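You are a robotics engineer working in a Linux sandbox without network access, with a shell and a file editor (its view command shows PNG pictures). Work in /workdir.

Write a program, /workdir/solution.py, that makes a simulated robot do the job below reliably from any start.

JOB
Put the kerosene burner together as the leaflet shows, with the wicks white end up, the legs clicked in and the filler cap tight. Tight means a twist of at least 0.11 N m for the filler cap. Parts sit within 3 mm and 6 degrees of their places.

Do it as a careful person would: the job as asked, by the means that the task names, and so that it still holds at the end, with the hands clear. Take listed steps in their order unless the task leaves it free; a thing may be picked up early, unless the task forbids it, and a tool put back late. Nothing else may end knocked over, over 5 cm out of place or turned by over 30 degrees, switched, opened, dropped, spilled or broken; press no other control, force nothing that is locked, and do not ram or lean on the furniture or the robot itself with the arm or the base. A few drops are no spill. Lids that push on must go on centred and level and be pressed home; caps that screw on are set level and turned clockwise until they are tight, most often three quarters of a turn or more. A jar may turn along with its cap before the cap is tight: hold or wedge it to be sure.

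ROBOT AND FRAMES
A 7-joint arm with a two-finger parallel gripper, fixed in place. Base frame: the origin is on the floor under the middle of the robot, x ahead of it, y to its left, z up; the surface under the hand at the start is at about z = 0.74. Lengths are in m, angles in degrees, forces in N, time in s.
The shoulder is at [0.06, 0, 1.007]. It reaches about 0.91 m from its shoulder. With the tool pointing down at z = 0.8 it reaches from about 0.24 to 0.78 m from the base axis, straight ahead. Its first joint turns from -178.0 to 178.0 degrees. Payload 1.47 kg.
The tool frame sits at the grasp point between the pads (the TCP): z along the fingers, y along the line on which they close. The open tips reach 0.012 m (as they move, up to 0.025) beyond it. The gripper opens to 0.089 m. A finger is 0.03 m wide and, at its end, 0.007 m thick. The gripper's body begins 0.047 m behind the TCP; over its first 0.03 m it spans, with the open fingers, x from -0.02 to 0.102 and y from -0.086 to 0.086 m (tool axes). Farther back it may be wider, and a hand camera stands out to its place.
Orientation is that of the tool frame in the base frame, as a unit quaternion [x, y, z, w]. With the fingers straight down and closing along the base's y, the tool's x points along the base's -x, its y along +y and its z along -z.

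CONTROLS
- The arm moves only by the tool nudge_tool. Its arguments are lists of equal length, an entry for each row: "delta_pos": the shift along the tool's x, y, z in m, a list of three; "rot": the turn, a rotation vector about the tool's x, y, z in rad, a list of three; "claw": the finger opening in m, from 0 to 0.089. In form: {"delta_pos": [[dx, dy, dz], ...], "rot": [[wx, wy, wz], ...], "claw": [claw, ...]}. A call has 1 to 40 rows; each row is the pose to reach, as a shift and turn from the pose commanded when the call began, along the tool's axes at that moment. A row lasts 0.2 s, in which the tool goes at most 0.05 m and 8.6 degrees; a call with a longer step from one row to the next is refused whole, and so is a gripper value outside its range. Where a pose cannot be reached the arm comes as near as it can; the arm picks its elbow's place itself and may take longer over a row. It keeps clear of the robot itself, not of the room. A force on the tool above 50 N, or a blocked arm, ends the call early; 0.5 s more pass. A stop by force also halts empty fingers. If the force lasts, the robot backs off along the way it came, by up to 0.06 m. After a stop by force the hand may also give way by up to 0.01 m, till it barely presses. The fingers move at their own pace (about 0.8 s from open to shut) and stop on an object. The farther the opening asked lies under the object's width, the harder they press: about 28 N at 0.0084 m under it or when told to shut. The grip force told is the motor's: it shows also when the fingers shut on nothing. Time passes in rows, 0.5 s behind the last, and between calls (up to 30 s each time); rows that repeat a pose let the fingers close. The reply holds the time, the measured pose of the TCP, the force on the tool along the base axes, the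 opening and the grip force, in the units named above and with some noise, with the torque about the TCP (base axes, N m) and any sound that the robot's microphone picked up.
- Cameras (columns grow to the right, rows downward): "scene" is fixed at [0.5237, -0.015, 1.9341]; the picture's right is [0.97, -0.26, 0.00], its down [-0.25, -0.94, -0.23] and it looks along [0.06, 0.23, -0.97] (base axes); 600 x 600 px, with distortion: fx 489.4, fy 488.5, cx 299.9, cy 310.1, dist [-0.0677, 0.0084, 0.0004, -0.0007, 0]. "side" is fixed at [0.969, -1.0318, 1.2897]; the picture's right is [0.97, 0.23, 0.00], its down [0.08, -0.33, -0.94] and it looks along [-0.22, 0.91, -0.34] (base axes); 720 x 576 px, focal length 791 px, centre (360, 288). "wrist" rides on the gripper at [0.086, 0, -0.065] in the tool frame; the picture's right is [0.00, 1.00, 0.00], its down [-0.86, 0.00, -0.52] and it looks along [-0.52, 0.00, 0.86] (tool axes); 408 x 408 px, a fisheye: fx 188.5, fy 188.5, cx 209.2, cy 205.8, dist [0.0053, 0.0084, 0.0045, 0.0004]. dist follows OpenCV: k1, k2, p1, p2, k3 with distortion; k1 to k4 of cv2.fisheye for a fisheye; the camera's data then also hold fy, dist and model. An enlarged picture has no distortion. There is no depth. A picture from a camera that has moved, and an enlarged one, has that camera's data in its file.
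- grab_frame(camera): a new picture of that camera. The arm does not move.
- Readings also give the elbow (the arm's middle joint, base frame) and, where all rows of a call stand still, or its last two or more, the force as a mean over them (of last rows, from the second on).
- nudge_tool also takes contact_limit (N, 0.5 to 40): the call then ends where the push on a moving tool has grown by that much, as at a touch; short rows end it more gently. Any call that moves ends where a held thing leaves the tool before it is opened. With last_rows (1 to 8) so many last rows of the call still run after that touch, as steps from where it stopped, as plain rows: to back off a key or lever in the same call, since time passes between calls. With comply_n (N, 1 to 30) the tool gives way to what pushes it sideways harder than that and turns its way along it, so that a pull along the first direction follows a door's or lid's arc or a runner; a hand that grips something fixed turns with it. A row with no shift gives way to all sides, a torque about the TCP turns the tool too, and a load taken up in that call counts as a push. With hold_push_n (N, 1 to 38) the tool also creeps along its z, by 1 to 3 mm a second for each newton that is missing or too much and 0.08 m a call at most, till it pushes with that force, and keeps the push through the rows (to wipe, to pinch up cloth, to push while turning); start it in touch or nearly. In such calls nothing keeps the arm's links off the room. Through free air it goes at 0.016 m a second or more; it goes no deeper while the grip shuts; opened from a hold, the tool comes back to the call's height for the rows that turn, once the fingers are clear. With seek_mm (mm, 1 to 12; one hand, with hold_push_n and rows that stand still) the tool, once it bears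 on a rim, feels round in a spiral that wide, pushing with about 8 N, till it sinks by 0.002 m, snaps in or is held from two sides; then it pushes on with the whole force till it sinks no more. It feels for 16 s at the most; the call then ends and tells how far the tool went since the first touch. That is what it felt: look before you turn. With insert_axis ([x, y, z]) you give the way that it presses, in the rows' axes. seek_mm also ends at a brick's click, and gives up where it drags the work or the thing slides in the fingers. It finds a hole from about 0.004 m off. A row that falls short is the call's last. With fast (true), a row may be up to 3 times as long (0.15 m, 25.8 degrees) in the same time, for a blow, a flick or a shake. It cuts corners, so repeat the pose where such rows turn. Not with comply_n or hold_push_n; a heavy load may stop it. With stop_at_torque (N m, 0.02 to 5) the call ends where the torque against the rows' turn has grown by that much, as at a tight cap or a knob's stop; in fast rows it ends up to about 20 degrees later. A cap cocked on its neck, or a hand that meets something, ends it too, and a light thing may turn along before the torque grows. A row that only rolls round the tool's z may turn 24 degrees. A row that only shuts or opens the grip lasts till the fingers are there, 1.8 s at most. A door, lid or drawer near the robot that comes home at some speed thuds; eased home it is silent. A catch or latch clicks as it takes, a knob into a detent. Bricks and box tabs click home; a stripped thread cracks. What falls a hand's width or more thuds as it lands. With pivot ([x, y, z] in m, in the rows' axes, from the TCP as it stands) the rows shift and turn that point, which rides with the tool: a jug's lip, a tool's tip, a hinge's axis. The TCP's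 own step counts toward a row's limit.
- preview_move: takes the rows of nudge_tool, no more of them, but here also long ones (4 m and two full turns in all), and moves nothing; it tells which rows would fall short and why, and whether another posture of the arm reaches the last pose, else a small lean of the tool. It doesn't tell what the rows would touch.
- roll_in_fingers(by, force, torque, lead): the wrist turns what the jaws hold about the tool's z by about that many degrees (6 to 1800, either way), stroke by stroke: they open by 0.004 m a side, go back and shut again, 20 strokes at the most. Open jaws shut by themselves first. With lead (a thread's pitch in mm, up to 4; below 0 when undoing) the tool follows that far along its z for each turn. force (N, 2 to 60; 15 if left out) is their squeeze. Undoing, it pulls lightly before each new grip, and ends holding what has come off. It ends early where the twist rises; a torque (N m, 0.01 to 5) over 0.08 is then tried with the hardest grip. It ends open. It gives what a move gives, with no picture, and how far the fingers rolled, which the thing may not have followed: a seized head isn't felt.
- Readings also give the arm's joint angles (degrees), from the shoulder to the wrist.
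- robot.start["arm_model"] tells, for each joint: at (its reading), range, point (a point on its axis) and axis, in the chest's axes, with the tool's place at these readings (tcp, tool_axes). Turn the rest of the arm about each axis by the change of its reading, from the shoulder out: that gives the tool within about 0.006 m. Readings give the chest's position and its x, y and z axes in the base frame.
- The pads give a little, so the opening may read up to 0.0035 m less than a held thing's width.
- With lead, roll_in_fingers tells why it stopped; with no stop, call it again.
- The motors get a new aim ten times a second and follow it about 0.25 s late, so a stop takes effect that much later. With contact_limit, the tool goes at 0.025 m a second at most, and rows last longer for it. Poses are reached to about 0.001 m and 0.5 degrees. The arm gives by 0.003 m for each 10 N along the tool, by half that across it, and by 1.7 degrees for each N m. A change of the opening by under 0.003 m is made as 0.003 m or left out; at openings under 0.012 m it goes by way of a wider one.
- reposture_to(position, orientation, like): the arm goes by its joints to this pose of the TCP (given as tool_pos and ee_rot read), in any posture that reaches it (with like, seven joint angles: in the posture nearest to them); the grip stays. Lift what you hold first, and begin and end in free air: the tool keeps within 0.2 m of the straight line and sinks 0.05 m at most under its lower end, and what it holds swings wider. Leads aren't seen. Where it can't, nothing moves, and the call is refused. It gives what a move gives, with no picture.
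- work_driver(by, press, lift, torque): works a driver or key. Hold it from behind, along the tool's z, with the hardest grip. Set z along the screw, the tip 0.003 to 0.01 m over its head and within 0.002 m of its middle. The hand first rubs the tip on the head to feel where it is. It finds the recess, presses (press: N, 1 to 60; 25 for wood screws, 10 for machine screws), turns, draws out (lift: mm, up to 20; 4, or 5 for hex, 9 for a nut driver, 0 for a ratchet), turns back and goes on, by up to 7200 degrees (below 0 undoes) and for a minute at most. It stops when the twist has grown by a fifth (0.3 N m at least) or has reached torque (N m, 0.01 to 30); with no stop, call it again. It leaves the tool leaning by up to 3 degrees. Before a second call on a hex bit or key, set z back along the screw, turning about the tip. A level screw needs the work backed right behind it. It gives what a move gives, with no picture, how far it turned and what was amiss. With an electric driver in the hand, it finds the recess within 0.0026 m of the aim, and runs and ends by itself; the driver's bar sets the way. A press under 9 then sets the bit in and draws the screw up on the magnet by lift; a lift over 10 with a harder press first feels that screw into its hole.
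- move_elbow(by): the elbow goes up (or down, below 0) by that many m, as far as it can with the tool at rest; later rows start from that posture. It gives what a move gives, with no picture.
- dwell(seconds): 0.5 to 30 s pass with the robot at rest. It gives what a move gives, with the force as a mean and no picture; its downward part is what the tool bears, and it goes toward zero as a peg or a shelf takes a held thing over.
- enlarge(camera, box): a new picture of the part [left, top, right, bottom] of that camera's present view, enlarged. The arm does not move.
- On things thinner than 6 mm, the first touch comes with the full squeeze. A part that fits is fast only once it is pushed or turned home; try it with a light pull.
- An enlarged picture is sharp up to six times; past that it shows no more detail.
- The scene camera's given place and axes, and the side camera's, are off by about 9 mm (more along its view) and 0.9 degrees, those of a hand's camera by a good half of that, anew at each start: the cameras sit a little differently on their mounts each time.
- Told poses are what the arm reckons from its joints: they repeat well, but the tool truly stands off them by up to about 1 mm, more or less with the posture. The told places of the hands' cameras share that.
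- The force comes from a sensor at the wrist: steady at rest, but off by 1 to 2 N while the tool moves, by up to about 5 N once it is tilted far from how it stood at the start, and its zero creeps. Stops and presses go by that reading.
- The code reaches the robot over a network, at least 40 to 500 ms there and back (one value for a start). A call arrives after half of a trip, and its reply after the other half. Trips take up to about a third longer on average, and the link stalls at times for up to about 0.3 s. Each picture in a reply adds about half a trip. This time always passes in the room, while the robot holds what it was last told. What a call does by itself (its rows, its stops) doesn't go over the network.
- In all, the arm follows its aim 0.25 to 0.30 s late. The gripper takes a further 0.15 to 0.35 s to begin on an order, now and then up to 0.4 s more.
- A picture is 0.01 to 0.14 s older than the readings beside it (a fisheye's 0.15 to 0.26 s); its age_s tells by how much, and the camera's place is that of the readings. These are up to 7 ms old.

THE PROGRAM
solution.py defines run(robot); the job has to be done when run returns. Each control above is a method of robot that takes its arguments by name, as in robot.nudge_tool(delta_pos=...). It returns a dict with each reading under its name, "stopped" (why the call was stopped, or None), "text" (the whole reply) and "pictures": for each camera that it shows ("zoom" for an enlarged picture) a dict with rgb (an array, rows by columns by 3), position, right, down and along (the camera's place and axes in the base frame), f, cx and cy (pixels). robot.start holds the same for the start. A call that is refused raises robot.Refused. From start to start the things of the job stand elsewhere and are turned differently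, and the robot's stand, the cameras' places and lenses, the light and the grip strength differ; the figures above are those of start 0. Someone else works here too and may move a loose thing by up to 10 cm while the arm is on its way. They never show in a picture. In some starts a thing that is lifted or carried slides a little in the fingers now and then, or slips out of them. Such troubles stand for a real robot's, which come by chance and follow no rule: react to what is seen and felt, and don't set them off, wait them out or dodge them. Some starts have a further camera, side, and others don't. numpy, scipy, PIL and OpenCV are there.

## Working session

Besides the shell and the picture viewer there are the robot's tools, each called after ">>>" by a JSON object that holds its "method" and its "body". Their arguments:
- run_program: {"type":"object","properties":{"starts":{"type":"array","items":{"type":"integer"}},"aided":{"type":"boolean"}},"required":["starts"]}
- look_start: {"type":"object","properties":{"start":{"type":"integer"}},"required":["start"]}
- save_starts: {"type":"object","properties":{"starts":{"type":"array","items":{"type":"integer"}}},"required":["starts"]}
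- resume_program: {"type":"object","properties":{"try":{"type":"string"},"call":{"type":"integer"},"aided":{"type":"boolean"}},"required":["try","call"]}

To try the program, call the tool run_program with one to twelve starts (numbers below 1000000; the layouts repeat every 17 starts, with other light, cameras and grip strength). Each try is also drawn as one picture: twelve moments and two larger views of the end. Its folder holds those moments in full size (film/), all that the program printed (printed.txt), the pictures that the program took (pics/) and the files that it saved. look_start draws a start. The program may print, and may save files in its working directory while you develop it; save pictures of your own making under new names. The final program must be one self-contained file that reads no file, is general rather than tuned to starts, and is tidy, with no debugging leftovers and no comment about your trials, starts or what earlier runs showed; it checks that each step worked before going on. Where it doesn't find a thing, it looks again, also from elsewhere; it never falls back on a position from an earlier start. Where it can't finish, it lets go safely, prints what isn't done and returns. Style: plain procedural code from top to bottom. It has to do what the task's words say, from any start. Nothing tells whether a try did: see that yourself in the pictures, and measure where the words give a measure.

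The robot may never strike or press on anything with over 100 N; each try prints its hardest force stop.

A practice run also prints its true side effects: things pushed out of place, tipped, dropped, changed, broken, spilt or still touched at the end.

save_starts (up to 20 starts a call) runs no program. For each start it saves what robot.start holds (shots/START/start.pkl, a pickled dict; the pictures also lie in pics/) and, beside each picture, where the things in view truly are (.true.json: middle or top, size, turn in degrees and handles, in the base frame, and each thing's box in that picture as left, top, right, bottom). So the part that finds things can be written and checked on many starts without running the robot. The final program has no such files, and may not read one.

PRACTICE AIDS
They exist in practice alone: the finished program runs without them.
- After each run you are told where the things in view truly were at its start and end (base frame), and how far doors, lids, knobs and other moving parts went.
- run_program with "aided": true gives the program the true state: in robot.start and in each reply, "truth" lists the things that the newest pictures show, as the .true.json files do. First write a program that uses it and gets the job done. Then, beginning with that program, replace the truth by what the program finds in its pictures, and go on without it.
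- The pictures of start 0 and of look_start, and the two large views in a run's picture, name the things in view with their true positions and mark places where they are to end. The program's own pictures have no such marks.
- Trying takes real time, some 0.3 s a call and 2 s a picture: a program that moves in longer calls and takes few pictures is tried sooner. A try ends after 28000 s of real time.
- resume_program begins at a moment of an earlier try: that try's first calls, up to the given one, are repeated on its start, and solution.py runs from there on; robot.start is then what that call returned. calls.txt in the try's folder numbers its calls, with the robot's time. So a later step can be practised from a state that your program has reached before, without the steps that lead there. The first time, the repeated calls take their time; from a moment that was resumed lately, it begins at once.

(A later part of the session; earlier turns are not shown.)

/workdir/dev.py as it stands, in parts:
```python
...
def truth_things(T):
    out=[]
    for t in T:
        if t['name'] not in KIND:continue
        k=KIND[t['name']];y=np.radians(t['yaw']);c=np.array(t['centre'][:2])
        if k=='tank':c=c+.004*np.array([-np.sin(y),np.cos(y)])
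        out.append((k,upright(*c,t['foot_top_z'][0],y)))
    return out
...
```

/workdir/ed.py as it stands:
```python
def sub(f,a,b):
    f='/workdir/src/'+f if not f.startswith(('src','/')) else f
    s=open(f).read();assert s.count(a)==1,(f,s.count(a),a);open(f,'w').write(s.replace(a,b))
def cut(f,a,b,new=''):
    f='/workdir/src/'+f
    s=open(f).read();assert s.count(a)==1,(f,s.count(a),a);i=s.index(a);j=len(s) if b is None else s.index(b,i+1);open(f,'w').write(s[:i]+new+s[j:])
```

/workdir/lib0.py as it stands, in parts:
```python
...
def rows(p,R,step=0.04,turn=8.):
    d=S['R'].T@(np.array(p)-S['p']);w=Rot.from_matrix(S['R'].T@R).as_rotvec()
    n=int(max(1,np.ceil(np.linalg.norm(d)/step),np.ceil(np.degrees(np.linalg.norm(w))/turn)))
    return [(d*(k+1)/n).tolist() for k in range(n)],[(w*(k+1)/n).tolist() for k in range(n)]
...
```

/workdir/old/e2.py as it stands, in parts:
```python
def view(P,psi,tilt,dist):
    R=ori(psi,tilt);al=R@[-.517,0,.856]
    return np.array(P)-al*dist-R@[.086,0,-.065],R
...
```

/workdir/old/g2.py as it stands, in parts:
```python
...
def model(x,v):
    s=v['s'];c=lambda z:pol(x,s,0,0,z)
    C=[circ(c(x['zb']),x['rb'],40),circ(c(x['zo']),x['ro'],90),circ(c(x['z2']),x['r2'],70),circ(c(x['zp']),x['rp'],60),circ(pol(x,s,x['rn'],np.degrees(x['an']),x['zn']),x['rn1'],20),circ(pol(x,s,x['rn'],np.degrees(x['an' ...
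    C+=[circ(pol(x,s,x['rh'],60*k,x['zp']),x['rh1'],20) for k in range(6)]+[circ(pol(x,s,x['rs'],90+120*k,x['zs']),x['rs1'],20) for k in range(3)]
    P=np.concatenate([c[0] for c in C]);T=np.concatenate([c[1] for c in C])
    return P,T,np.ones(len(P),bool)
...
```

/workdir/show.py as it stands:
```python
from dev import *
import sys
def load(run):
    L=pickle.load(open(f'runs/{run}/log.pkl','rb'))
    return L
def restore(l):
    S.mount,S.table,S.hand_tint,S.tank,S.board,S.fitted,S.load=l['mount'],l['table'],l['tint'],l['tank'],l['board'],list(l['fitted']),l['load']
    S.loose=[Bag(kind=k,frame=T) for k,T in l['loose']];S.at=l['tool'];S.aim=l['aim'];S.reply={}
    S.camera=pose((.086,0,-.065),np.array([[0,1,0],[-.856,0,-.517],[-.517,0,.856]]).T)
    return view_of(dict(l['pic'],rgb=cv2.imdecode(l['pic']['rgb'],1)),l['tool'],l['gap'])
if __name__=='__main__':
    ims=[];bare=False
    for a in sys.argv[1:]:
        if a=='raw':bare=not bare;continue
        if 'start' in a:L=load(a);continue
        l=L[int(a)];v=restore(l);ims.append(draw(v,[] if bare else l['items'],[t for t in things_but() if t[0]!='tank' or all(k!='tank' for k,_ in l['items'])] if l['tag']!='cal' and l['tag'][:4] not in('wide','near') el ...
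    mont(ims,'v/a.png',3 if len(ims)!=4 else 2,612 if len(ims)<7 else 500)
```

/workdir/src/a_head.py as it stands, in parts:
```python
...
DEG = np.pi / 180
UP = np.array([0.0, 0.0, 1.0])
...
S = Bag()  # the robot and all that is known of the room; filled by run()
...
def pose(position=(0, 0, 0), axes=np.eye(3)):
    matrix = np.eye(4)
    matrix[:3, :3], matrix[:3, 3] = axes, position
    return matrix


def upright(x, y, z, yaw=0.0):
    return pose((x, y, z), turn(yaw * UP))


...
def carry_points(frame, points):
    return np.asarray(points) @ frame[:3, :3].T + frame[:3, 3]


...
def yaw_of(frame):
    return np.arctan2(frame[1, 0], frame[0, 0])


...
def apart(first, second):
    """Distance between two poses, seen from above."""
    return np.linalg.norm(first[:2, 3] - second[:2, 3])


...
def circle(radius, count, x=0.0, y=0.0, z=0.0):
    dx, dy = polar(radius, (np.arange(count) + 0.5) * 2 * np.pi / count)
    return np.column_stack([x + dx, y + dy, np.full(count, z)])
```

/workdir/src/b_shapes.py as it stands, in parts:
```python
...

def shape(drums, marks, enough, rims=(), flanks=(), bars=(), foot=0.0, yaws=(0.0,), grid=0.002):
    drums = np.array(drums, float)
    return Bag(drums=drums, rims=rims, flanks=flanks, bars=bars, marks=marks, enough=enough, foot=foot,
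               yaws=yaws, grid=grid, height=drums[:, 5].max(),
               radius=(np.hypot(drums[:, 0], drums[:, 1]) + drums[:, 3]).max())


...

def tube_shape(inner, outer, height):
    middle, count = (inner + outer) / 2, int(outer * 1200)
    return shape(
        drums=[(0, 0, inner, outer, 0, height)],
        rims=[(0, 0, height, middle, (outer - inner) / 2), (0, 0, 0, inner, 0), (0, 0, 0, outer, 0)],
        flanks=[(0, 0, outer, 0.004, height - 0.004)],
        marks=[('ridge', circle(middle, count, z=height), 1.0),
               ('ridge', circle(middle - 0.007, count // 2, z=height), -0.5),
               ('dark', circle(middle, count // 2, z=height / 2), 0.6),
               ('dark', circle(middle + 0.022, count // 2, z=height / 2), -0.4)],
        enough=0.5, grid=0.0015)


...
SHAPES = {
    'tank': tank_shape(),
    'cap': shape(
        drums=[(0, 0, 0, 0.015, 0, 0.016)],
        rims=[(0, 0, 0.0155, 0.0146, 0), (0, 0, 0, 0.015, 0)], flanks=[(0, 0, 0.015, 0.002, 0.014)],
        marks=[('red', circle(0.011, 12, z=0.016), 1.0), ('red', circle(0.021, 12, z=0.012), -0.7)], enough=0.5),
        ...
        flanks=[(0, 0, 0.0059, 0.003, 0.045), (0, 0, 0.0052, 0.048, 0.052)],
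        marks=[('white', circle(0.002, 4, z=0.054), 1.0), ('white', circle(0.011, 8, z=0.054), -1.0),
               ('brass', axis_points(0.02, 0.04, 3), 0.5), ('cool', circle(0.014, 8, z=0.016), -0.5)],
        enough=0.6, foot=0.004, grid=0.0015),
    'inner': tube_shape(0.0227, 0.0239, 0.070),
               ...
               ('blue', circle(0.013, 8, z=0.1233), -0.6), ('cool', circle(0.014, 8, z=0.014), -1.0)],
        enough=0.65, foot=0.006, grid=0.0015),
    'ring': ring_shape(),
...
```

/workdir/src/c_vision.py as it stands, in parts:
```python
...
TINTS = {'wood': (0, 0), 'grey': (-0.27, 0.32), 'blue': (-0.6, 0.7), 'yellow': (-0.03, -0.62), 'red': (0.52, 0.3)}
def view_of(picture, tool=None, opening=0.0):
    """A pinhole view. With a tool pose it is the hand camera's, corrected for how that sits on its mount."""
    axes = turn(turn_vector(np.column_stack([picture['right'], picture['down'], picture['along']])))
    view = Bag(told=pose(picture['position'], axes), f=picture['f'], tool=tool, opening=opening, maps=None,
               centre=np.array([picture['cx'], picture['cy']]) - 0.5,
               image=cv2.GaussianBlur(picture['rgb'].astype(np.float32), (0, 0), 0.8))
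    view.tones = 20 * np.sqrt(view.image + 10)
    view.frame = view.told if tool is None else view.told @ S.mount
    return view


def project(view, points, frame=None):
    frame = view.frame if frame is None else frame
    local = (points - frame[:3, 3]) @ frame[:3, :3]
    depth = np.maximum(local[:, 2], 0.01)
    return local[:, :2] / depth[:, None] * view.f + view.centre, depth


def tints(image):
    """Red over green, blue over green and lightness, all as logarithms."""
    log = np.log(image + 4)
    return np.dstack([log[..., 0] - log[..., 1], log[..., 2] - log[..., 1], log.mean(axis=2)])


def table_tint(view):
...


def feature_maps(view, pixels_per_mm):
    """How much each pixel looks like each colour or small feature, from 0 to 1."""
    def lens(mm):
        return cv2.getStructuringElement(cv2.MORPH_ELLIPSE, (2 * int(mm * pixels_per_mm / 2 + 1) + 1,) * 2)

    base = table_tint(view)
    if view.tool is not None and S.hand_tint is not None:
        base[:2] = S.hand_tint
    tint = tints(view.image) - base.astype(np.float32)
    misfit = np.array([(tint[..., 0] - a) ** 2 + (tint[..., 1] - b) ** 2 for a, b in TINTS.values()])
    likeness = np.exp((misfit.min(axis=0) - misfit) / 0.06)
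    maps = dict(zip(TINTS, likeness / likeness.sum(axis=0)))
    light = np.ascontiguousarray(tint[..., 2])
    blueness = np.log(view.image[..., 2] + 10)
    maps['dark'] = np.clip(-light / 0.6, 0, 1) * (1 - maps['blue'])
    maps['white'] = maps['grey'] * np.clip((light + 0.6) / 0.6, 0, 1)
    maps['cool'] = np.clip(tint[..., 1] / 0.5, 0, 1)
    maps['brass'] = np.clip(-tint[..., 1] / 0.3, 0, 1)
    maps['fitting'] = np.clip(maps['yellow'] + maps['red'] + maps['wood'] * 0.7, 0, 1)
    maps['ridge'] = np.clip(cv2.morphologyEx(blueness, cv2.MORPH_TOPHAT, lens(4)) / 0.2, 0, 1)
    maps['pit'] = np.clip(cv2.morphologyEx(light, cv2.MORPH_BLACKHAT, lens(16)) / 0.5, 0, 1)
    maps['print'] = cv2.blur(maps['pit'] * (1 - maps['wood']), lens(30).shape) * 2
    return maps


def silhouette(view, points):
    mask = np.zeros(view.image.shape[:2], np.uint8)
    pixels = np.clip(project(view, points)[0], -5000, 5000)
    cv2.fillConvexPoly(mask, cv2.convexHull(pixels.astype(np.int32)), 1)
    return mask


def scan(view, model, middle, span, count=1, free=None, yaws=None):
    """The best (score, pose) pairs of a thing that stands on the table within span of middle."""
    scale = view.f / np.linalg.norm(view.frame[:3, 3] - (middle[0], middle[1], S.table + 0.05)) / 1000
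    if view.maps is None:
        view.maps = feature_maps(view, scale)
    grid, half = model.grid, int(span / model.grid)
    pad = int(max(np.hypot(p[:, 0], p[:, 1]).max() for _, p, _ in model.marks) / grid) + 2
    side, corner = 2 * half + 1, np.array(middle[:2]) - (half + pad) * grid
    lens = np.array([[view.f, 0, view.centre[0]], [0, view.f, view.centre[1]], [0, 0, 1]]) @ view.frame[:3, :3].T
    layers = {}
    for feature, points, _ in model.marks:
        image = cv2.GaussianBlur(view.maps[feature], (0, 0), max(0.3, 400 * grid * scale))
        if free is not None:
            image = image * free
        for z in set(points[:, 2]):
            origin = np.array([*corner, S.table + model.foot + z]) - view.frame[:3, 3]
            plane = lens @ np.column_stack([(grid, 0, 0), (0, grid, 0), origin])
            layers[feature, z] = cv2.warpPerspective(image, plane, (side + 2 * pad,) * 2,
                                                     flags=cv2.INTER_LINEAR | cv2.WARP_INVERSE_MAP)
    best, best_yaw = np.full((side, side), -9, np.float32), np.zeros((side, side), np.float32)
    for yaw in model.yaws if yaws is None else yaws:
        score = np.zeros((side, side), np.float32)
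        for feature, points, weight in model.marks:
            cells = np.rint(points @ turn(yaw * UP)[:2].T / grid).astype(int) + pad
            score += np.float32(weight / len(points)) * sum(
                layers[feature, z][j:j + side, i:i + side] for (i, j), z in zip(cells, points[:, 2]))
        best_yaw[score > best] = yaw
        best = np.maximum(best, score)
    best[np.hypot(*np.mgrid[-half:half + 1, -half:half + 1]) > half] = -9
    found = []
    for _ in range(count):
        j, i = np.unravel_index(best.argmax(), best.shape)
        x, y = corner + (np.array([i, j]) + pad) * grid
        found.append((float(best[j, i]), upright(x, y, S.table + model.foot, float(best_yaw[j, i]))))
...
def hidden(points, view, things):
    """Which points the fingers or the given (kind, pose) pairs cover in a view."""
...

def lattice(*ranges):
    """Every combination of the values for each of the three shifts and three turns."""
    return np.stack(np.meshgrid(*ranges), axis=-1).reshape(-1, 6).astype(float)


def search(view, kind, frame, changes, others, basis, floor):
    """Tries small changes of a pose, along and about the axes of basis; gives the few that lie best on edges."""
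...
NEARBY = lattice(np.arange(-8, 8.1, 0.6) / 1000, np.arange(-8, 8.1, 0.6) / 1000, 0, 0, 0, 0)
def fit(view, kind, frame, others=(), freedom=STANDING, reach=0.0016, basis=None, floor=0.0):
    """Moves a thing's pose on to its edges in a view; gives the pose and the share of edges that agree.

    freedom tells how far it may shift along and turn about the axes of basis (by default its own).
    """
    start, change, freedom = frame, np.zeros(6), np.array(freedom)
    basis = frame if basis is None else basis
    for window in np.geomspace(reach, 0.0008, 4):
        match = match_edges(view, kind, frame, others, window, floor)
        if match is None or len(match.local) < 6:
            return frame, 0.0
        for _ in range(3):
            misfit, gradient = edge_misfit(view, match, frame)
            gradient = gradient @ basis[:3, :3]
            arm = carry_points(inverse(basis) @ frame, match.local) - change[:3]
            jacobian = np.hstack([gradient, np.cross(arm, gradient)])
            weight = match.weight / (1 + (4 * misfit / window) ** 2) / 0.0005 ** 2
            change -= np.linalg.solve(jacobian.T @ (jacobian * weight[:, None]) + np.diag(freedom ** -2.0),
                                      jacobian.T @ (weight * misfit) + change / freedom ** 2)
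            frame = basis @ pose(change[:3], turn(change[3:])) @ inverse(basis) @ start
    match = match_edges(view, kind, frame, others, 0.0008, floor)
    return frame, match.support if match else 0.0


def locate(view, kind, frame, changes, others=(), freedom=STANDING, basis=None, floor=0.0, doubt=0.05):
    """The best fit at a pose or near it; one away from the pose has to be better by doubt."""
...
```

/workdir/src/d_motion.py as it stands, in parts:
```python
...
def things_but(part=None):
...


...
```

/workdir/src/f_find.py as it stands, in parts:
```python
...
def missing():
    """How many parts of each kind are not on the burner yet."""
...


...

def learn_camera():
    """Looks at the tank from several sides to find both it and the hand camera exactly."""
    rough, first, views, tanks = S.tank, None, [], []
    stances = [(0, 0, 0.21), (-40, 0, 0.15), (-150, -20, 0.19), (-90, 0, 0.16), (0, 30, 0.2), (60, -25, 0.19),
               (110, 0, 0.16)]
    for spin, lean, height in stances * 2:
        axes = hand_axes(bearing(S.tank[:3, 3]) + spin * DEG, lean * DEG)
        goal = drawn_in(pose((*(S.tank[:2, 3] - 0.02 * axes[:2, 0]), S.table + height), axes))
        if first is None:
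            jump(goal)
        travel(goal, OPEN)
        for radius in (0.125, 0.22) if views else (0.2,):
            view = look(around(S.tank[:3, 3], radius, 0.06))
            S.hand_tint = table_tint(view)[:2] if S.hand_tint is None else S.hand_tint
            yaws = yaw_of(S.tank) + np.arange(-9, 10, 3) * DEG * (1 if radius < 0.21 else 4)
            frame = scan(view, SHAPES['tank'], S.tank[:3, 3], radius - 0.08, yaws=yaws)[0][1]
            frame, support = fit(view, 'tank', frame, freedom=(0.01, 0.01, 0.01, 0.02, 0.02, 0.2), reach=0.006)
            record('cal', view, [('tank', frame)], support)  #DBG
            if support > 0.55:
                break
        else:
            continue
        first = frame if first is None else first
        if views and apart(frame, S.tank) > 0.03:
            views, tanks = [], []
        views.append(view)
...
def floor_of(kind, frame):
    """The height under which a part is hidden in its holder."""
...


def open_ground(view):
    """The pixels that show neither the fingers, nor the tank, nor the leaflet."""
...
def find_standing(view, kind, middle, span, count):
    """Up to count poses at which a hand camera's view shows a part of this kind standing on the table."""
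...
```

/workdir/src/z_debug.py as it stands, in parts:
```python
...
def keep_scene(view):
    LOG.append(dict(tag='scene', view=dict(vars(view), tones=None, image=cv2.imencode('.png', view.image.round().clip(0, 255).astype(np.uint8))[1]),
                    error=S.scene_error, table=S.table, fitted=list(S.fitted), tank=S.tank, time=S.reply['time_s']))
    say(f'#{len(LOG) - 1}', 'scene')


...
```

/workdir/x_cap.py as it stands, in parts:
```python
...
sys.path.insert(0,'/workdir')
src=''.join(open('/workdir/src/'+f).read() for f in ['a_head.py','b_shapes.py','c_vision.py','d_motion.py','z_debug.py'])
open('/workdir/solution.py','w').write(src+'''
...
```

View /workdir/v/a.png

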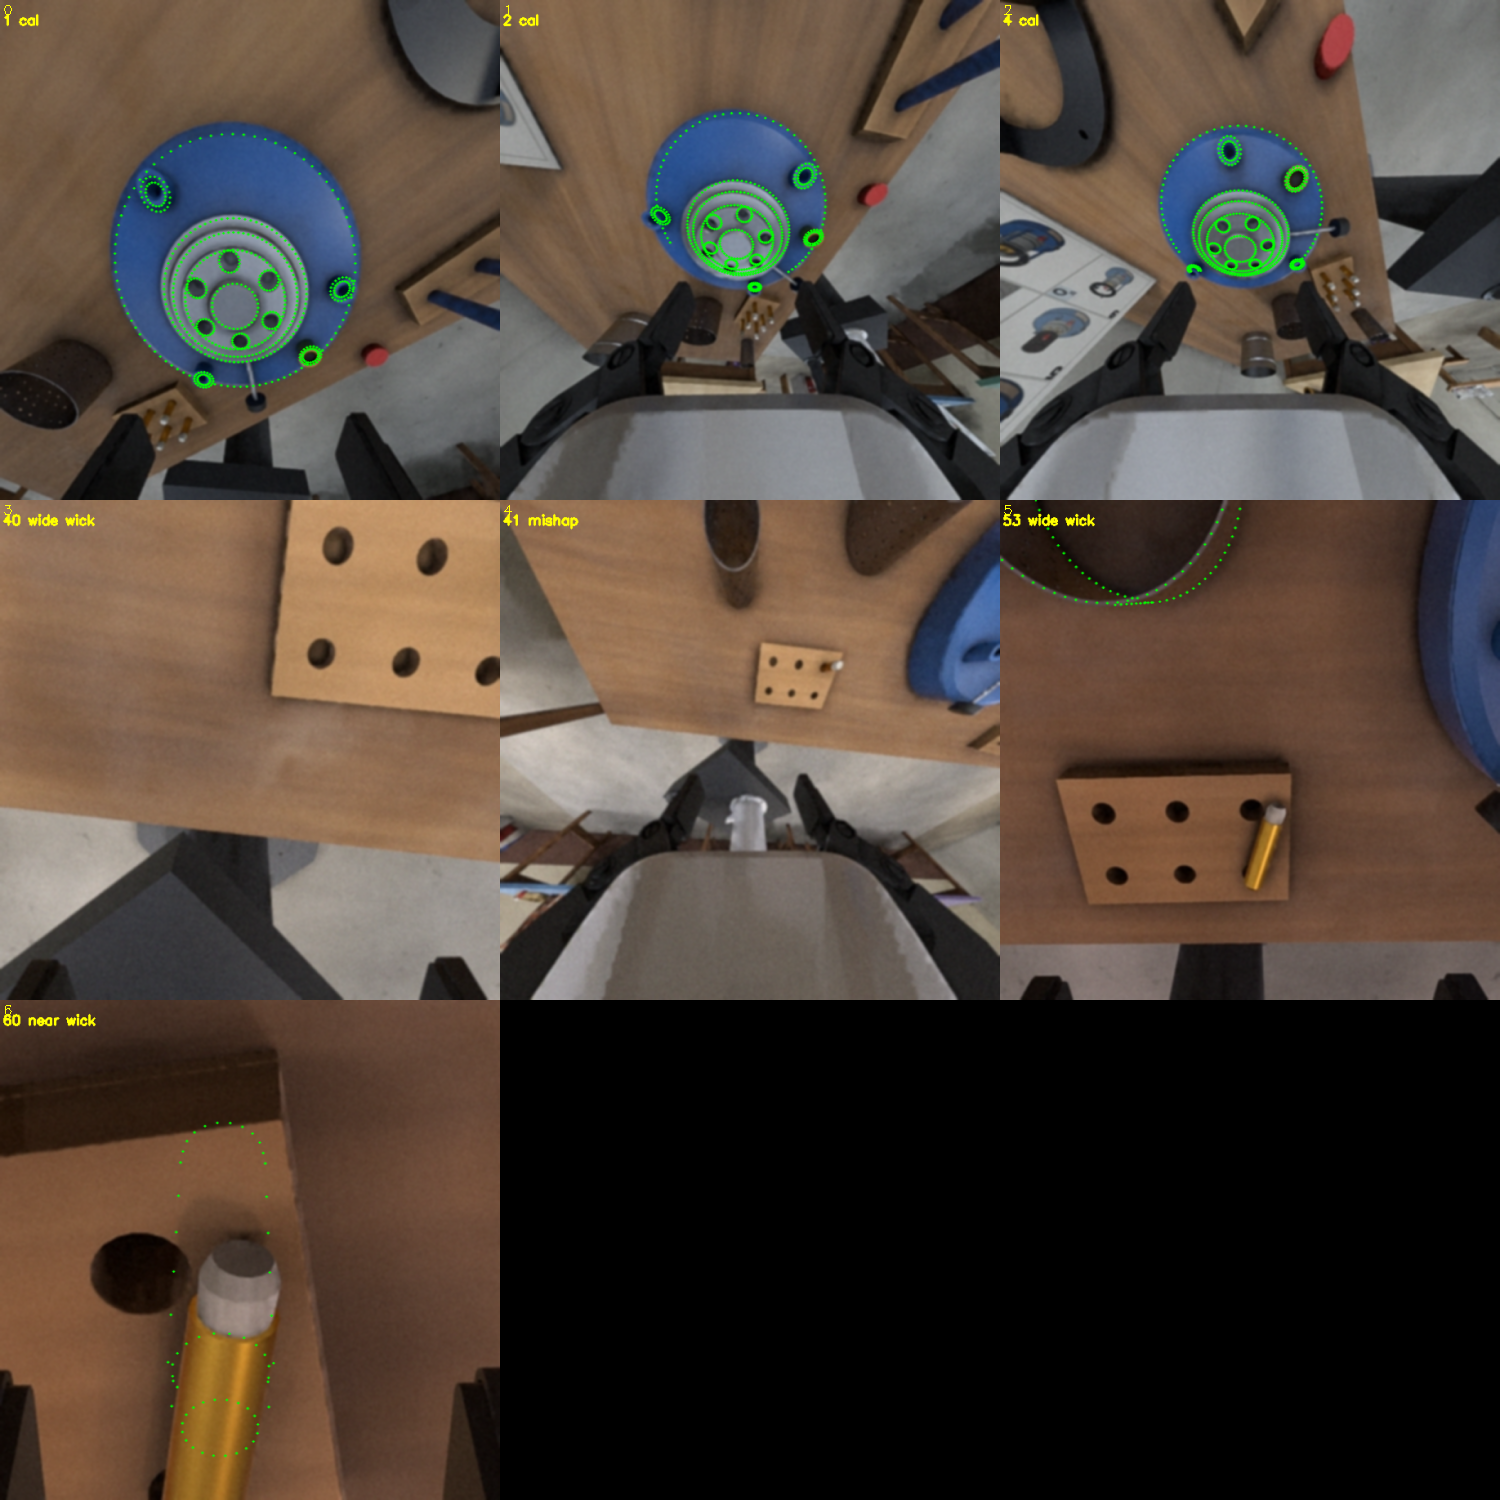

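```bash
cd /workdir; grep "find wick" runs/012_start12/log.txt | head -7; python3 show.py 012_start13 16 17 raw 17 raw 18 012_start12 35 30; grep -h "near wick" runs/01[12]*/log.txt | awk '{print $5}' | sort | uniq -c | tr '\n' ' '
```

```text
[211]   find wick [0.73, 0.6, 0.63, 0.69, 0.57, 0.57, 0.43, 0.24]
[257]   find wick [0.73, 0.82, 0.71, 0.63, 0.5, 0.25, 0.26]
[303]   find wick [0.76, 0.63, 0.78, 0.63, 0.33, 0.31]
[348]   find wick [0.78, 0.71, 0.67, 0.18, 0.35]
[395]   find wick [0.65, 0.55, 0.35, 0.6]
[442]   find wick [0.16, 0.24, 0.31]
[463]   find wick [0.76, 0.31, 0.32]
      1 0.61       1 0.65       1 0.67       1 0.73       2 0.76       3 0.78       1 0.79       8 0.80       1 0.81       8 0.82       1 0.83      16 0.84       3 0.85      26 0.86      28 0.88      13 0.90       7 0.92 
```

View /workdir/v/a.png

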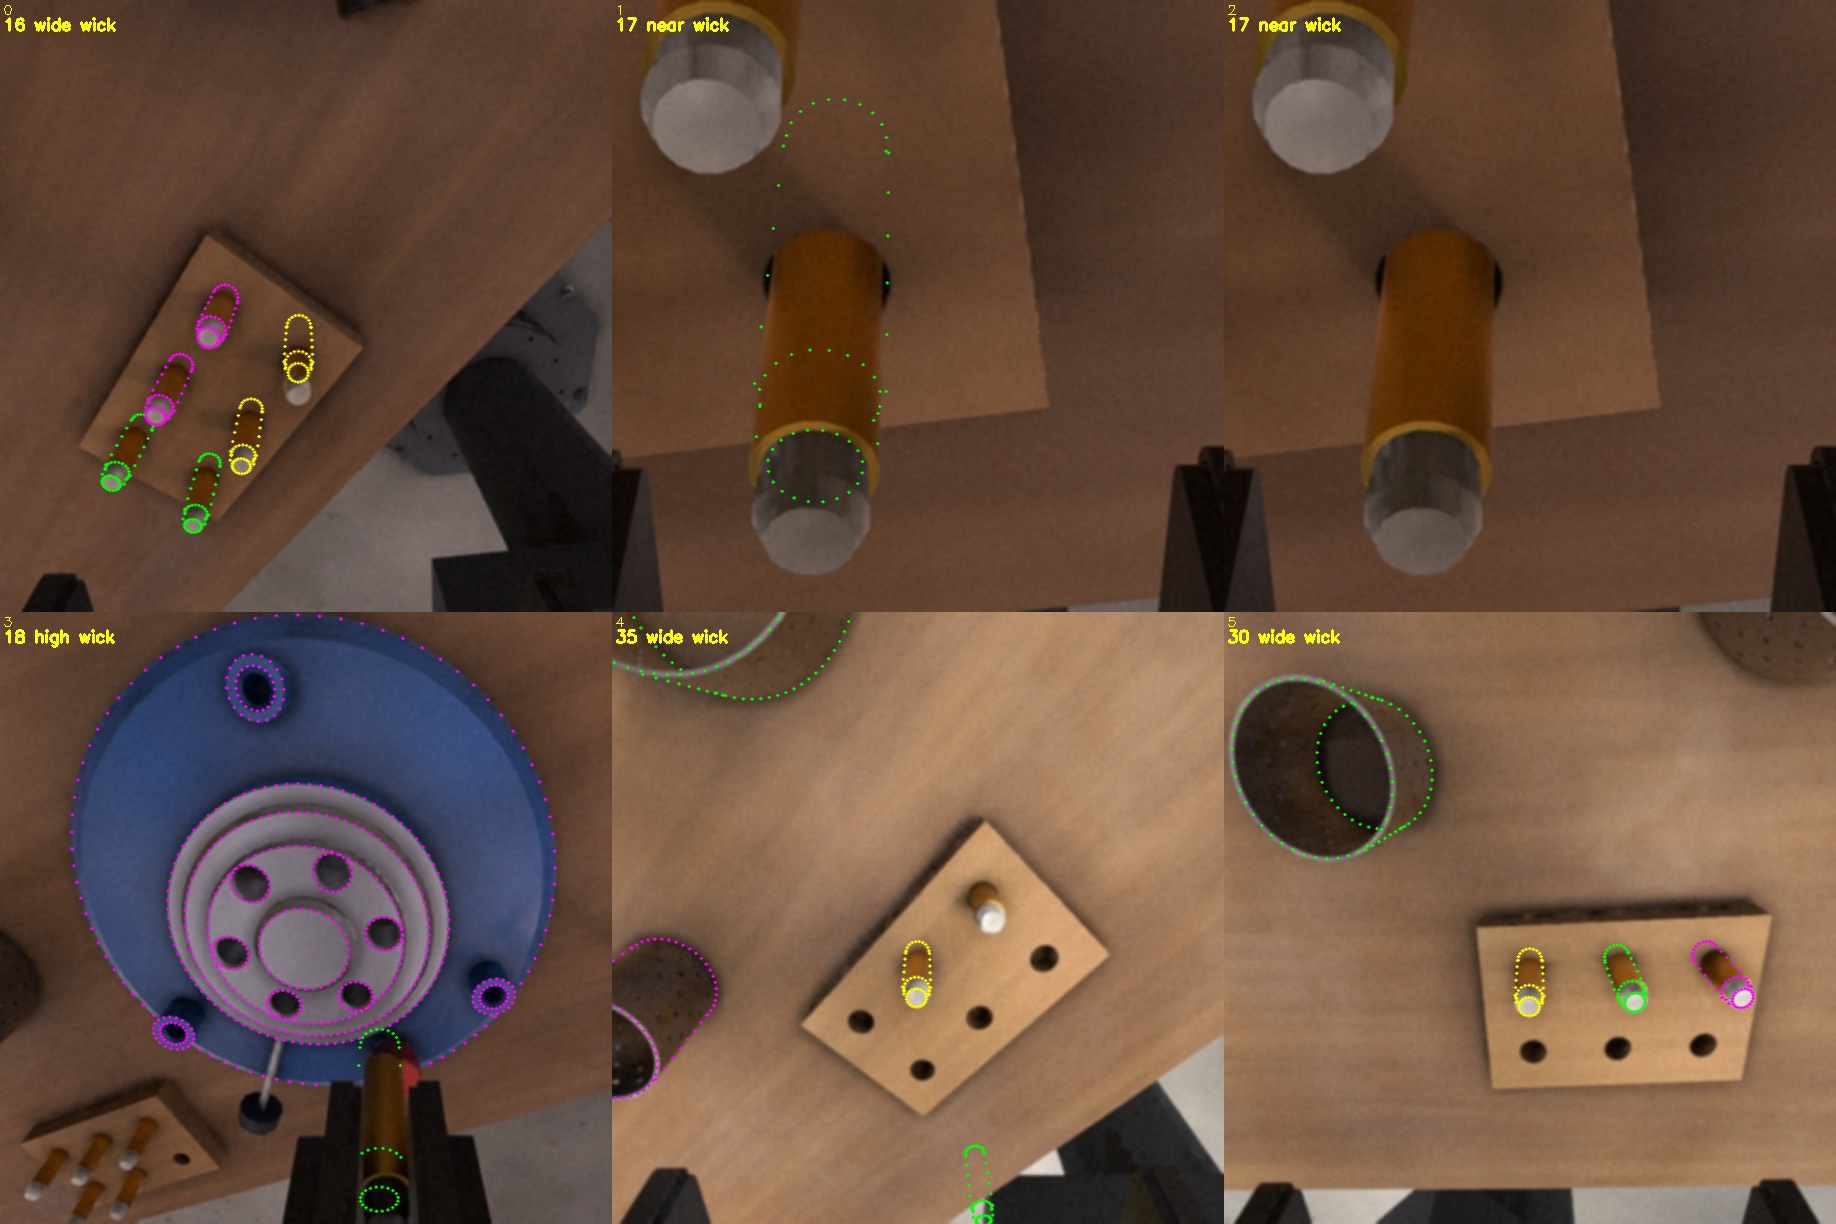

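```bash
cd /workdir; python3 - <<'EOF'
from ed import *
cut('c_vision.py','def feature_maps','def silhouette','''def feature(view, name, pixels_per_mm=1.0):
    """How much each pixel looks like a colour or a small feature, from 0 to 1."""
    def lens(mm):
        return cv2.getStructuringElement(cv2.MORPH_ELLIPSE, (2 * int(mm * pixels_per_mm / 2 + 1) + 1,) * 2)

    maps = view.maps
    if not maps:
        base = table_tint(view)
        if view.tool is not None and S.hand_tint is not None:
            base[:2] = S.hand_tint
        tint = tints(view.image) - base.astype(np.float32)
        misfit = np.array([(tint[..., 0] - a) ** 2 + (tint[..., 1] - b) ** 2 for a, b in TINTS.values()])
        likeness = np.exp((misfit.min(axis=0) - misfit) / 0.06)
        maps.update(zip(TINTS, likeness / likeness.sum(axis=0)), light=np.ascontiguousarray(tint[..., 2]))
        maps['dark'] = np.clip(-maps['light'] / 0.6, 0, 1) * (1 - maps['blue'])
        maps['white'] = maps['grey'] * np.clip((maps['light'] + 0.6) / 0.6, 0, 1)
        maps['cool'] = np.clip(tint[..., 1] / 0.5, 0, 1)
        maps['brass'] = np.clip(-tint[..., 1] / 0.3, 0, 1)
        maps['pale'] = np.clip(tint[..., 1] / 0.2, 0, 1)
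        maps['fitting'] = np.clip(maps['yellow'] + maps['red'] + maps['wood'] * 0.7, 0, 1)
    if name == 'ridge' and name not in maps:
        maps[name] = np.clip(cv2.morphologyEx(np.log(view.image[..., 2] + 10), cv2.MORPH_TOPHAT, lens(4)) / 0.2, 0, 1)
    if name in ('pit', 'print') and name not in maps:
        maps['pit'] = np.clip(cv2.morphologyEx(maps['light'], cv2.MORPH_BLACKHAT, lens(16)) / 0.5, 0, 1)
        maps['print'] = cv2.blur(maps['pit'] * (1 - maps['wood']), lens(30).shape) * 2
    return maps[name]


''')
sub('c_vision.py','''    if view.maps is None:
        view.maps = feature_maps(view, scale)
''','')
sub('c_vision.py','maps=None,','maps={},')
sub('c_vision.py','''    for feature, points, _ in model.marks:
        image = cv2.GaussianBlur(view.maps[feature], (0, 0)''','''    for name, points, _ in model.marks:
        image = cv2.GaussianBlur(feature(view, name, scale), (0, 0)''')
sub('c_vision.py','layers[feature, z] = cv2.warpPerspective(image, plane, (side + 2 * pad,) * 2,\n                                                     flags','layers[name, z] = cv2.warpPerspective(image, plane, (side + 2 * pad,) * 2,\n                                                  flags')
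sub('c_vision.py','for feature, points, weight in model.marks','for name, points, weight in model.marks')
sub('c_vision.py','layers[feature, z][j','layers[name, z][j')
sub('c_vision.py','def lattice','''def colour_match(view, kind, frame, others, floor):
    """How well the colours on a thing's surface agree with a view, from 0 to 1."""
    shares = []
    for name, local in SHAPES[kind].skin:
        points = carry_points(frame, local)
        points = points[(points[:, 2] > floor) & ~hidden(points, view, [(kind, frame), *others])]
        if len(points) > 2:
            pixels = project(view, points)[0].astype(np.float32)
            shares.append(cv2.remap(feature(view, name), pixels[:, :1], pixels[:, 1:], cv2.INTER_LINEAR).mean())
    return float(min(shares, default=1.0))


def lattice''')
sub('b_shapes.py','''#   foot: ''','''#   skin:   the colours of its surface (feature, points)
#   foot: ''')
sub('b_shapes.py','bars=(), foot=0.0','bars=(), skin=(), foot=0.0')
sub('b_shapes.py','''bars=bars, marks=marks, enough=enough, foot=foot,
               yaws=yaws''','''bars=bars, marks=marks, enough=enough, skin=skin,
               foot=foot, yaws=yaws''')
sub('b_shapes.py','def tube_shape','''def sleeve(radius, low, high):
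    return np.concatenate([circle(radius, 12, z=z) for z in np.linspace(low, high, 8)])


def tube_shape''')
sub('b_shapes.py','''        enough=0.6, foot=0.004''','''        skin=[('brass', sleeve(0.0059, 0.003, 0.043)), ('pale', sleeve(0.005, 0.049, 0.055))],
        enough=0.6, foot=0.004''')
sub('b_shapes.py','''        enough=0.65, foot=0.006''','''        skin=[('pale', sleeve(0.0075, 0.016, 0.12))],
        enough=0.65, foot=0.006''')
sub('z_debug.py','tones=None,','tones=None, maps={},')
EOF
cat > t_skin.py <<'EOF'
from show import *
import glob
kind=sys.argv[1];rows=[]
for run in sorted(glob.glob('runs/011*')+glob.glob('runs/012*')):
    for i,l in enumerate(load(run[5:])):
        if l['tag'] not in('wide '+kind,'near '+kind) or (i%2 and kind=='wick'):continue
        v=restore(l);tr=[T for k,T in truth_things(l['truth']) if k==kind and T[2,3]<.75]
        others=[(o,f) for o,f in things_but() if o!=kind or f[2,3]>S.table+.03]
        if not tr or not l['items']:continue
        mid=[T for k,T in l['items'] if k==kind]
        if not mid:continue
        c=[]
        for score,fr in scan(v,SHAPES[kind],mid[0][:3,3],.15 if l['tag'][0]=='w' else .015,len(tr)+2 if l['tag'][0]=='w' else 1,open_ground(v)):
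            if score<.35*SHAPES[kind].enough:continue
            fl=floor_of(kind,fr)
            for st in [fr]+search(v,kind,fr,NEARBY,others,fr,fl):
                F,s=fit(v,kind,st,others,floor=fl)
                rows.append((l['tag'][0]=='w',min(apart(F,T) for T in tr)*1e3,s,colour_match(v,kind,F,others,fl),score,st is fr,int(run.split('start')[1]),i))
np.save(f'skin_{kind}.npy',np.array(rows,float))
EOF
(python3 t_skin.py wick & python3 t_skin.py leg; wait); python3 - <<'EOF'
import numpy as np,cv2
im=np.full((520,2080,3),255,np.uint8)
for a,k in enumerate(('wick','leg')):
    r=np.load(f'/workdir/skin_{k}.npy')
    for w in (1,0):
        x0=(2*a+1-w)*520+10;cv2.rectangle(im,(x0,10),(x0+500,510),(0,0,0));cv2.putText(im,f'{k} {"wide" if w else "near"} x=support y=colour',(x0+5,500),0,.6,(0,0,0))
        for q in r[r[:,0]==w]:
            cv2.circle(im,(int(x0+q[2]*500),int(510-q[3]*500)),2,(0,160,0) if q[1]<3 else (255,0,0) if q[1]<5 else (0,0,255),-1)
    f=r[(r[:,5]==1)&(r[:,1]<12)];print(k,'scan+fit: n',len(f),'err>3',(f[:,1]>3).sum(),'score pct',np.percentile(f[:,4],[0,5,50]).round(2))
cv2.imwrite('/workdir/v/a.png',im)
EOF
```

```text
wick scan+fit: n 289 err>3 218 score pct [0.79 0.86 1.19]
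leg scan+fit: n 157 err>3 36 score pct [0.81 0.91 1.18]
```

View /workdir/v/a.png

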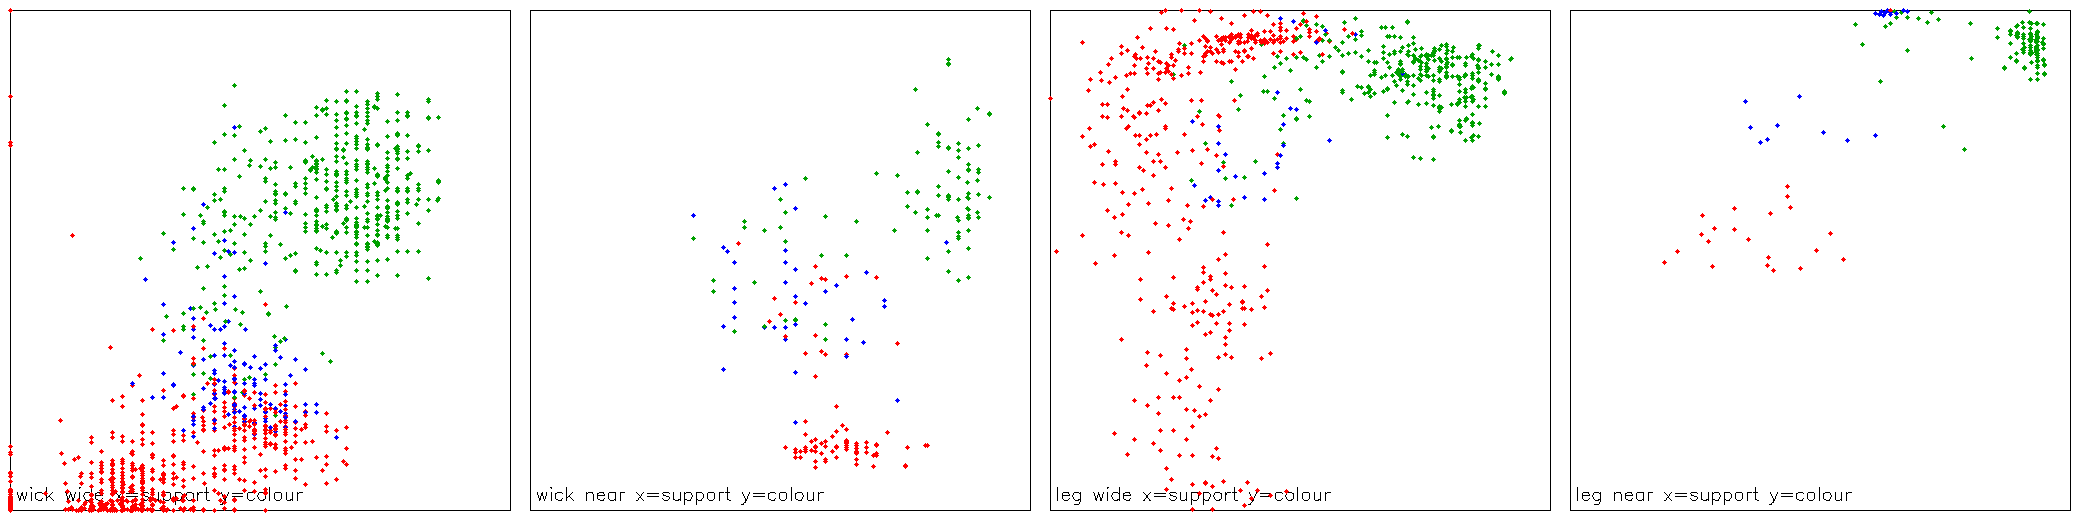

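```bash
cd /workdir; python3 - <<'EOF'
from ed import *
sub('c_vision.py','''    return frame, match.support if match else 0.0


def locate''','''    return frame, match.support * min(1, 2 * colour_match(view, kind, frame, others, floor)) if match else 0.0


def locate''')
sub('c_vision.py','''    """Moves a thing's pose on to its edges in a view; gives the pose and the share of edges that agree.
''','''    """Moves a thing's pose on to its edges in a view; gives the pose and how well edges and colours agree, up to 1.
''')
sub('b_shapes.py',"""('white', circle(0.002, 4, z=0.054), 1.0), ('white', circle(0.011, 8, z=0.054), -1.0),""","""('white', circle(0.002, 4, z=0.053), 1.0), ('white', circle(0.013, 8, z=0.051), -1.0),""")
sub('f_find.py','''            frame, support = fit(view, 'tank', frame, freedom=(0.01, 0.01, 0.01, 0.02, 0.02, 0.2), reach=0.006)
''','''            frame, support = fit_from_afar(view, frame)
''')
sub('f_find.py','def learn_camera','''def fit_from_afar(view, tank):
    """Fits the tank in a view whose camera may sit nearer or farther than it is told."""
    sight_line = view.frame[:3, 3] - carry_points(tank, 0.075 * UP)
    starts = [pose(along * sight_line / np.linalg.norm(sight_line)) @ tank for along in np.arange(-18, 19, 6) / 1000]
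    fits = [fit(view, 'tank', start, freedom=(0.01, 0.01, 0.01, 0.02, 0.02, 0.2), reach=0.005) for start in starts]
    return max(fits, key=lambda pair: pair[1])


def learn_camera''')
EOF
cat > t_bench.py <<'EOF'
from show import *
import glob
rng=np.random.default_rng(0);st={}
for run in sys.argv[1:]:
    for i,l in enumerate(load(run)):
        w=l['tag'].split()
        if w[0]=='cal':
            v=restore(l);v.frame=v.told;T=l['items'][0][1]
            fr=scan(v,SHAPES['tank'],T[:3,3],.045,yaws=yaw_of(T)+np.arange(-9,10,3)*DEG)[0][1];F,s=fit_from_afar(v,fr);st.setdefault('cal',[]).append((s,0))
            if s<.6:print(run,i,'cal',round(s,2))
        if w[0] not in('wide','near') or not l['truth']:continue
        kind=w[1];v=restore(l);tr=[T for k,T in truth_things(l['truth']) if k==kind and T[2,3]<.75]
        mid=[T for k,T in l['items'] if k==kind]
        if not tr or not mid:continue
        if w[0]=='wide':
            F=find_standing(v,kind,mid[0][:3,3],.15,missing()[kind]);e=[min(apart(f,T) for T in tr)*1e3 for f in F]
            st.setdefault(l['tag'],[]).extend((0,x) for x in e)
            if len(F)<len(tr) or max(e)>3.5:print(run,i,l['tag'],len(F),len(tr),np.round(e,1))
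        else:
            T=min(tr,key=lambda t:apart(t,mid[0]));S.loose=[p for p in S.loose if p.kind!=kind or apart(p.frame,T)>.02]
            f0=pose((*rng.uniform(-.005,.005,2),0))@upright(*T[:2,3],mid[0][2,3],yaw_of(mid[0]))
            F,s=locate(v,kind,f0,NEARBY,things_but(),basis=pose(f0[:3,3]),floor=floor_of(kind,f0));e=apart(F,T)*1e3
            st.setdefault(l['tag'],[]).append((s,e))
            if e>3.5 or s<.55:print(run,i,l['tag'],round(s,2),round(e,1))
for k,r in sorted(st.items()):
    r=np.array(r);print(k,len(r),'sup',np.percentile(r[:,0],[0,10,50]).round(2),'err',np.percentile(r[:,1],[50,90,100]).round(1))
EOF
(python3 t_bench.py 012_start{2,6,9,12,13,14,15,16} >o1 & python3 t_bench.py 011_start{1,3,4,5,8,10,11} > o2; wait); cat o1 o2
```

```text
012_start2 6 cal 0.56
012_start2 14 wide wick 5 6 [1.4 0.7 0.6 1.5 1. ]
012_start6 8 cal 0.38
012_start12 6 cal 0.57
012_start12 7 cal 0.57
012_start12 20 wide wick 4 5 [0.7 1.4 1.3 2. ]
012_start14 3 cal 0.19
012_start14 18 wide wick 5 6 [0.7 1.2 1.4 0.8 1.3]
012_start15 64 wide jacket 1 1 [3.9]
012_start16 2 cal 0.5
012_start16 3 cal 0.47
012_start16 4 cal 0.51
012_start16 7 cal 0.57
012_start16 9 cal 0.5
012_start16 10 cal 0.46
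012_start16 11 cal 0.53
012_start16 18 cal 0.48
012_start16 19 cal 0.47
012_start16 20 cal 0.6
012_start16 25 cal 0.57
012_start16 26 cal 0.59
012_start16 29 cal 0.4
012_start16 30 cal 0.59
012_start16 31 cal 0.45
012_start16 32 cal 0.44
012_start16 33 cal 0.33
012_start16 34 cal 0.53
012_start16 40 cal 0.59
cal 99 sup [0.19 0.49 0.82] err [0. 0. 0.]
near cap 8 sup [0.74 0.77 0.82] err [2.  2.8 2.8]
near inner 8 sup [0.72 0.72 0.8 ] err [1.5 2.6 2.9]
near jacket 7 sup [0.69 0.76 0.86] err [1.5 2.7 3.4]
near leg 21 sup [0.88 0.91 0.92] err [1.3 2.5 2.5]
near outer 7 sup [0.79 0.81 0.85] err [1.4 1.9 2. ]
near ring 11 sup [0.81 0.81 0.9 ] err [1.7 2.4 2.7]
near spreader 7 sup [0.81 0.82 0.86] err [1.5 2.7 3.3]
near wick 48 sup [0.77 0.8  0.86] err [1.6 2.3 2.6]
wide cap 8 sup [0. 0. 0.] err [1.6 2.  2. ]
wide inner 8 sup [0. 0. 0.] err [1.4 2.1 2.4]
wide jacket 7 sup [0. 0. 0.] err [1.5 2.8 3.9]
wide leg 42 sup [0. 0. 0.] err [1.5 2.6 2.7]
wide outer 7 sup [0. 0. 0.] err [1.3 1.7 1.9]
wide ring 11 sup [0. 0. 0.] err [1.6 2.6 2.6]
wide spreader 7 sup [0. 0. 0.] err [1.2 2.8 2.9]
wide wick 165 sup [0. 0. 0.] err [1.5 2.1 2.7]
011_start1 1 cal 0.49
011_start1 2 cal 0.53
011_start1 3 cal 0.41
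011_start1 4 cal 0.57
011_start1 5 cal 0.49
011_start1 7 cal 0.5
011_start1 8 cal 0.51
011_start1 11 cal 0.5
011_start1 12 cal 0.51
011_start1 13 cal 0.41
011_start1 14 cal 0.59
011_start1 20 wide wick 5 6 [1.9 1.7 1.8 1.8 2.3]
011_start1 30 wide wick 3 4 [2.1 1.6 1.3]
011_start1 60 wide spreader 1 1 [3.9]
011_start1 70 wide leg 3 3 [1.8 8.8 1.8]
011_start1 82 wide leg 1 1 [8.2]
011_start3 1 cal 0.36
011_start3 2 cal 0.52
011_start3 3 cal 0.46
011_start3 4 cal 0.48
011_start3 6 cal 0.55
011_start3 8 cal 0.56
011_start3 11 cal 0.39
011_start3 12 cal 0.48
011_start3 13 cal 0.48
011_start3 14 cal 0.47
011_start3 15 cal 0.39
011_start3 16 cal 0.55
011_start3 22 wide wick 5 6 [1.1 1.8 1.9 0.6 1.2]
011_start3 27 wide wick 4 5 [1.4 1.1 1.3 0.5]
011_start3 32 wide wick 3 4 [1.4 0.6 1.1]
011_start4 2 cal 0.5
011_start4 3 cal 0.57
011_start4 4 cal 0.56
011_start8 1 cal 0.29
011_start8 2 cal 0.43
011_start8 6 cal 0.56
011_start8 7 cal 0.55
011_start8 8 cal 0.29
011_start10 7 cal 0.59
011_start10 8 cal 0.6
011_start10 26 wide wick 3 4 [1.5 2.6 1.5]
cal 75 sup [0.29 0.45 0.66] err [0. 0. 0.]
near cap 7 sup [0.76 0.78 0.82] err [1.6 2.4 2.5]
near inner 7 sup [0.65 0.68 0.77] err [1.8 2.4 2.6]
near jacket 7 sup [0.56 0.72 0.84] err [1.7 2.3 2.5]
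near leg 21 sup [0.86 0.88 0.92] err [1.1 2.1 2.3]
near outer 8 sup [0.7  0.75 0.84] err [1.6 2.1 2.2]
near ring 7 sup [0.82 0.83 0.86] err [1.4 1.9 2.3]
near spreader 7 sup [0.78 0.8  0.84] err [1.4 2.2 2.5]
near wick 42 sup [0.69 0.8  0.86] err [1.6 2.3 3.4]
wide cap 7 sup [0. 0. 0.] err [1.3 2.2 2.4]
wide inner 7 sup [0. 0. 0.] err [1.3 2.3 2.4]
wide jacket 7 sup [0. 0. 0.] err [1.9 2.1 2.3]
wide leg 42 sup [0. 0. 0.] err [1.1 2.4 8.8]
wide outer 9 sup [0. 0. 0.] err [1.7 1.9 2. ]
wide ring 7 sup [0. 0. 0.] err [1.5 1.8 1.8]
wide spreader 7 sup [0. 0. 0.] err [1.2 2.6 3.9]
wide wick 141 sup [0. 0. 0.] err [1.6 2.3 2.8]
```

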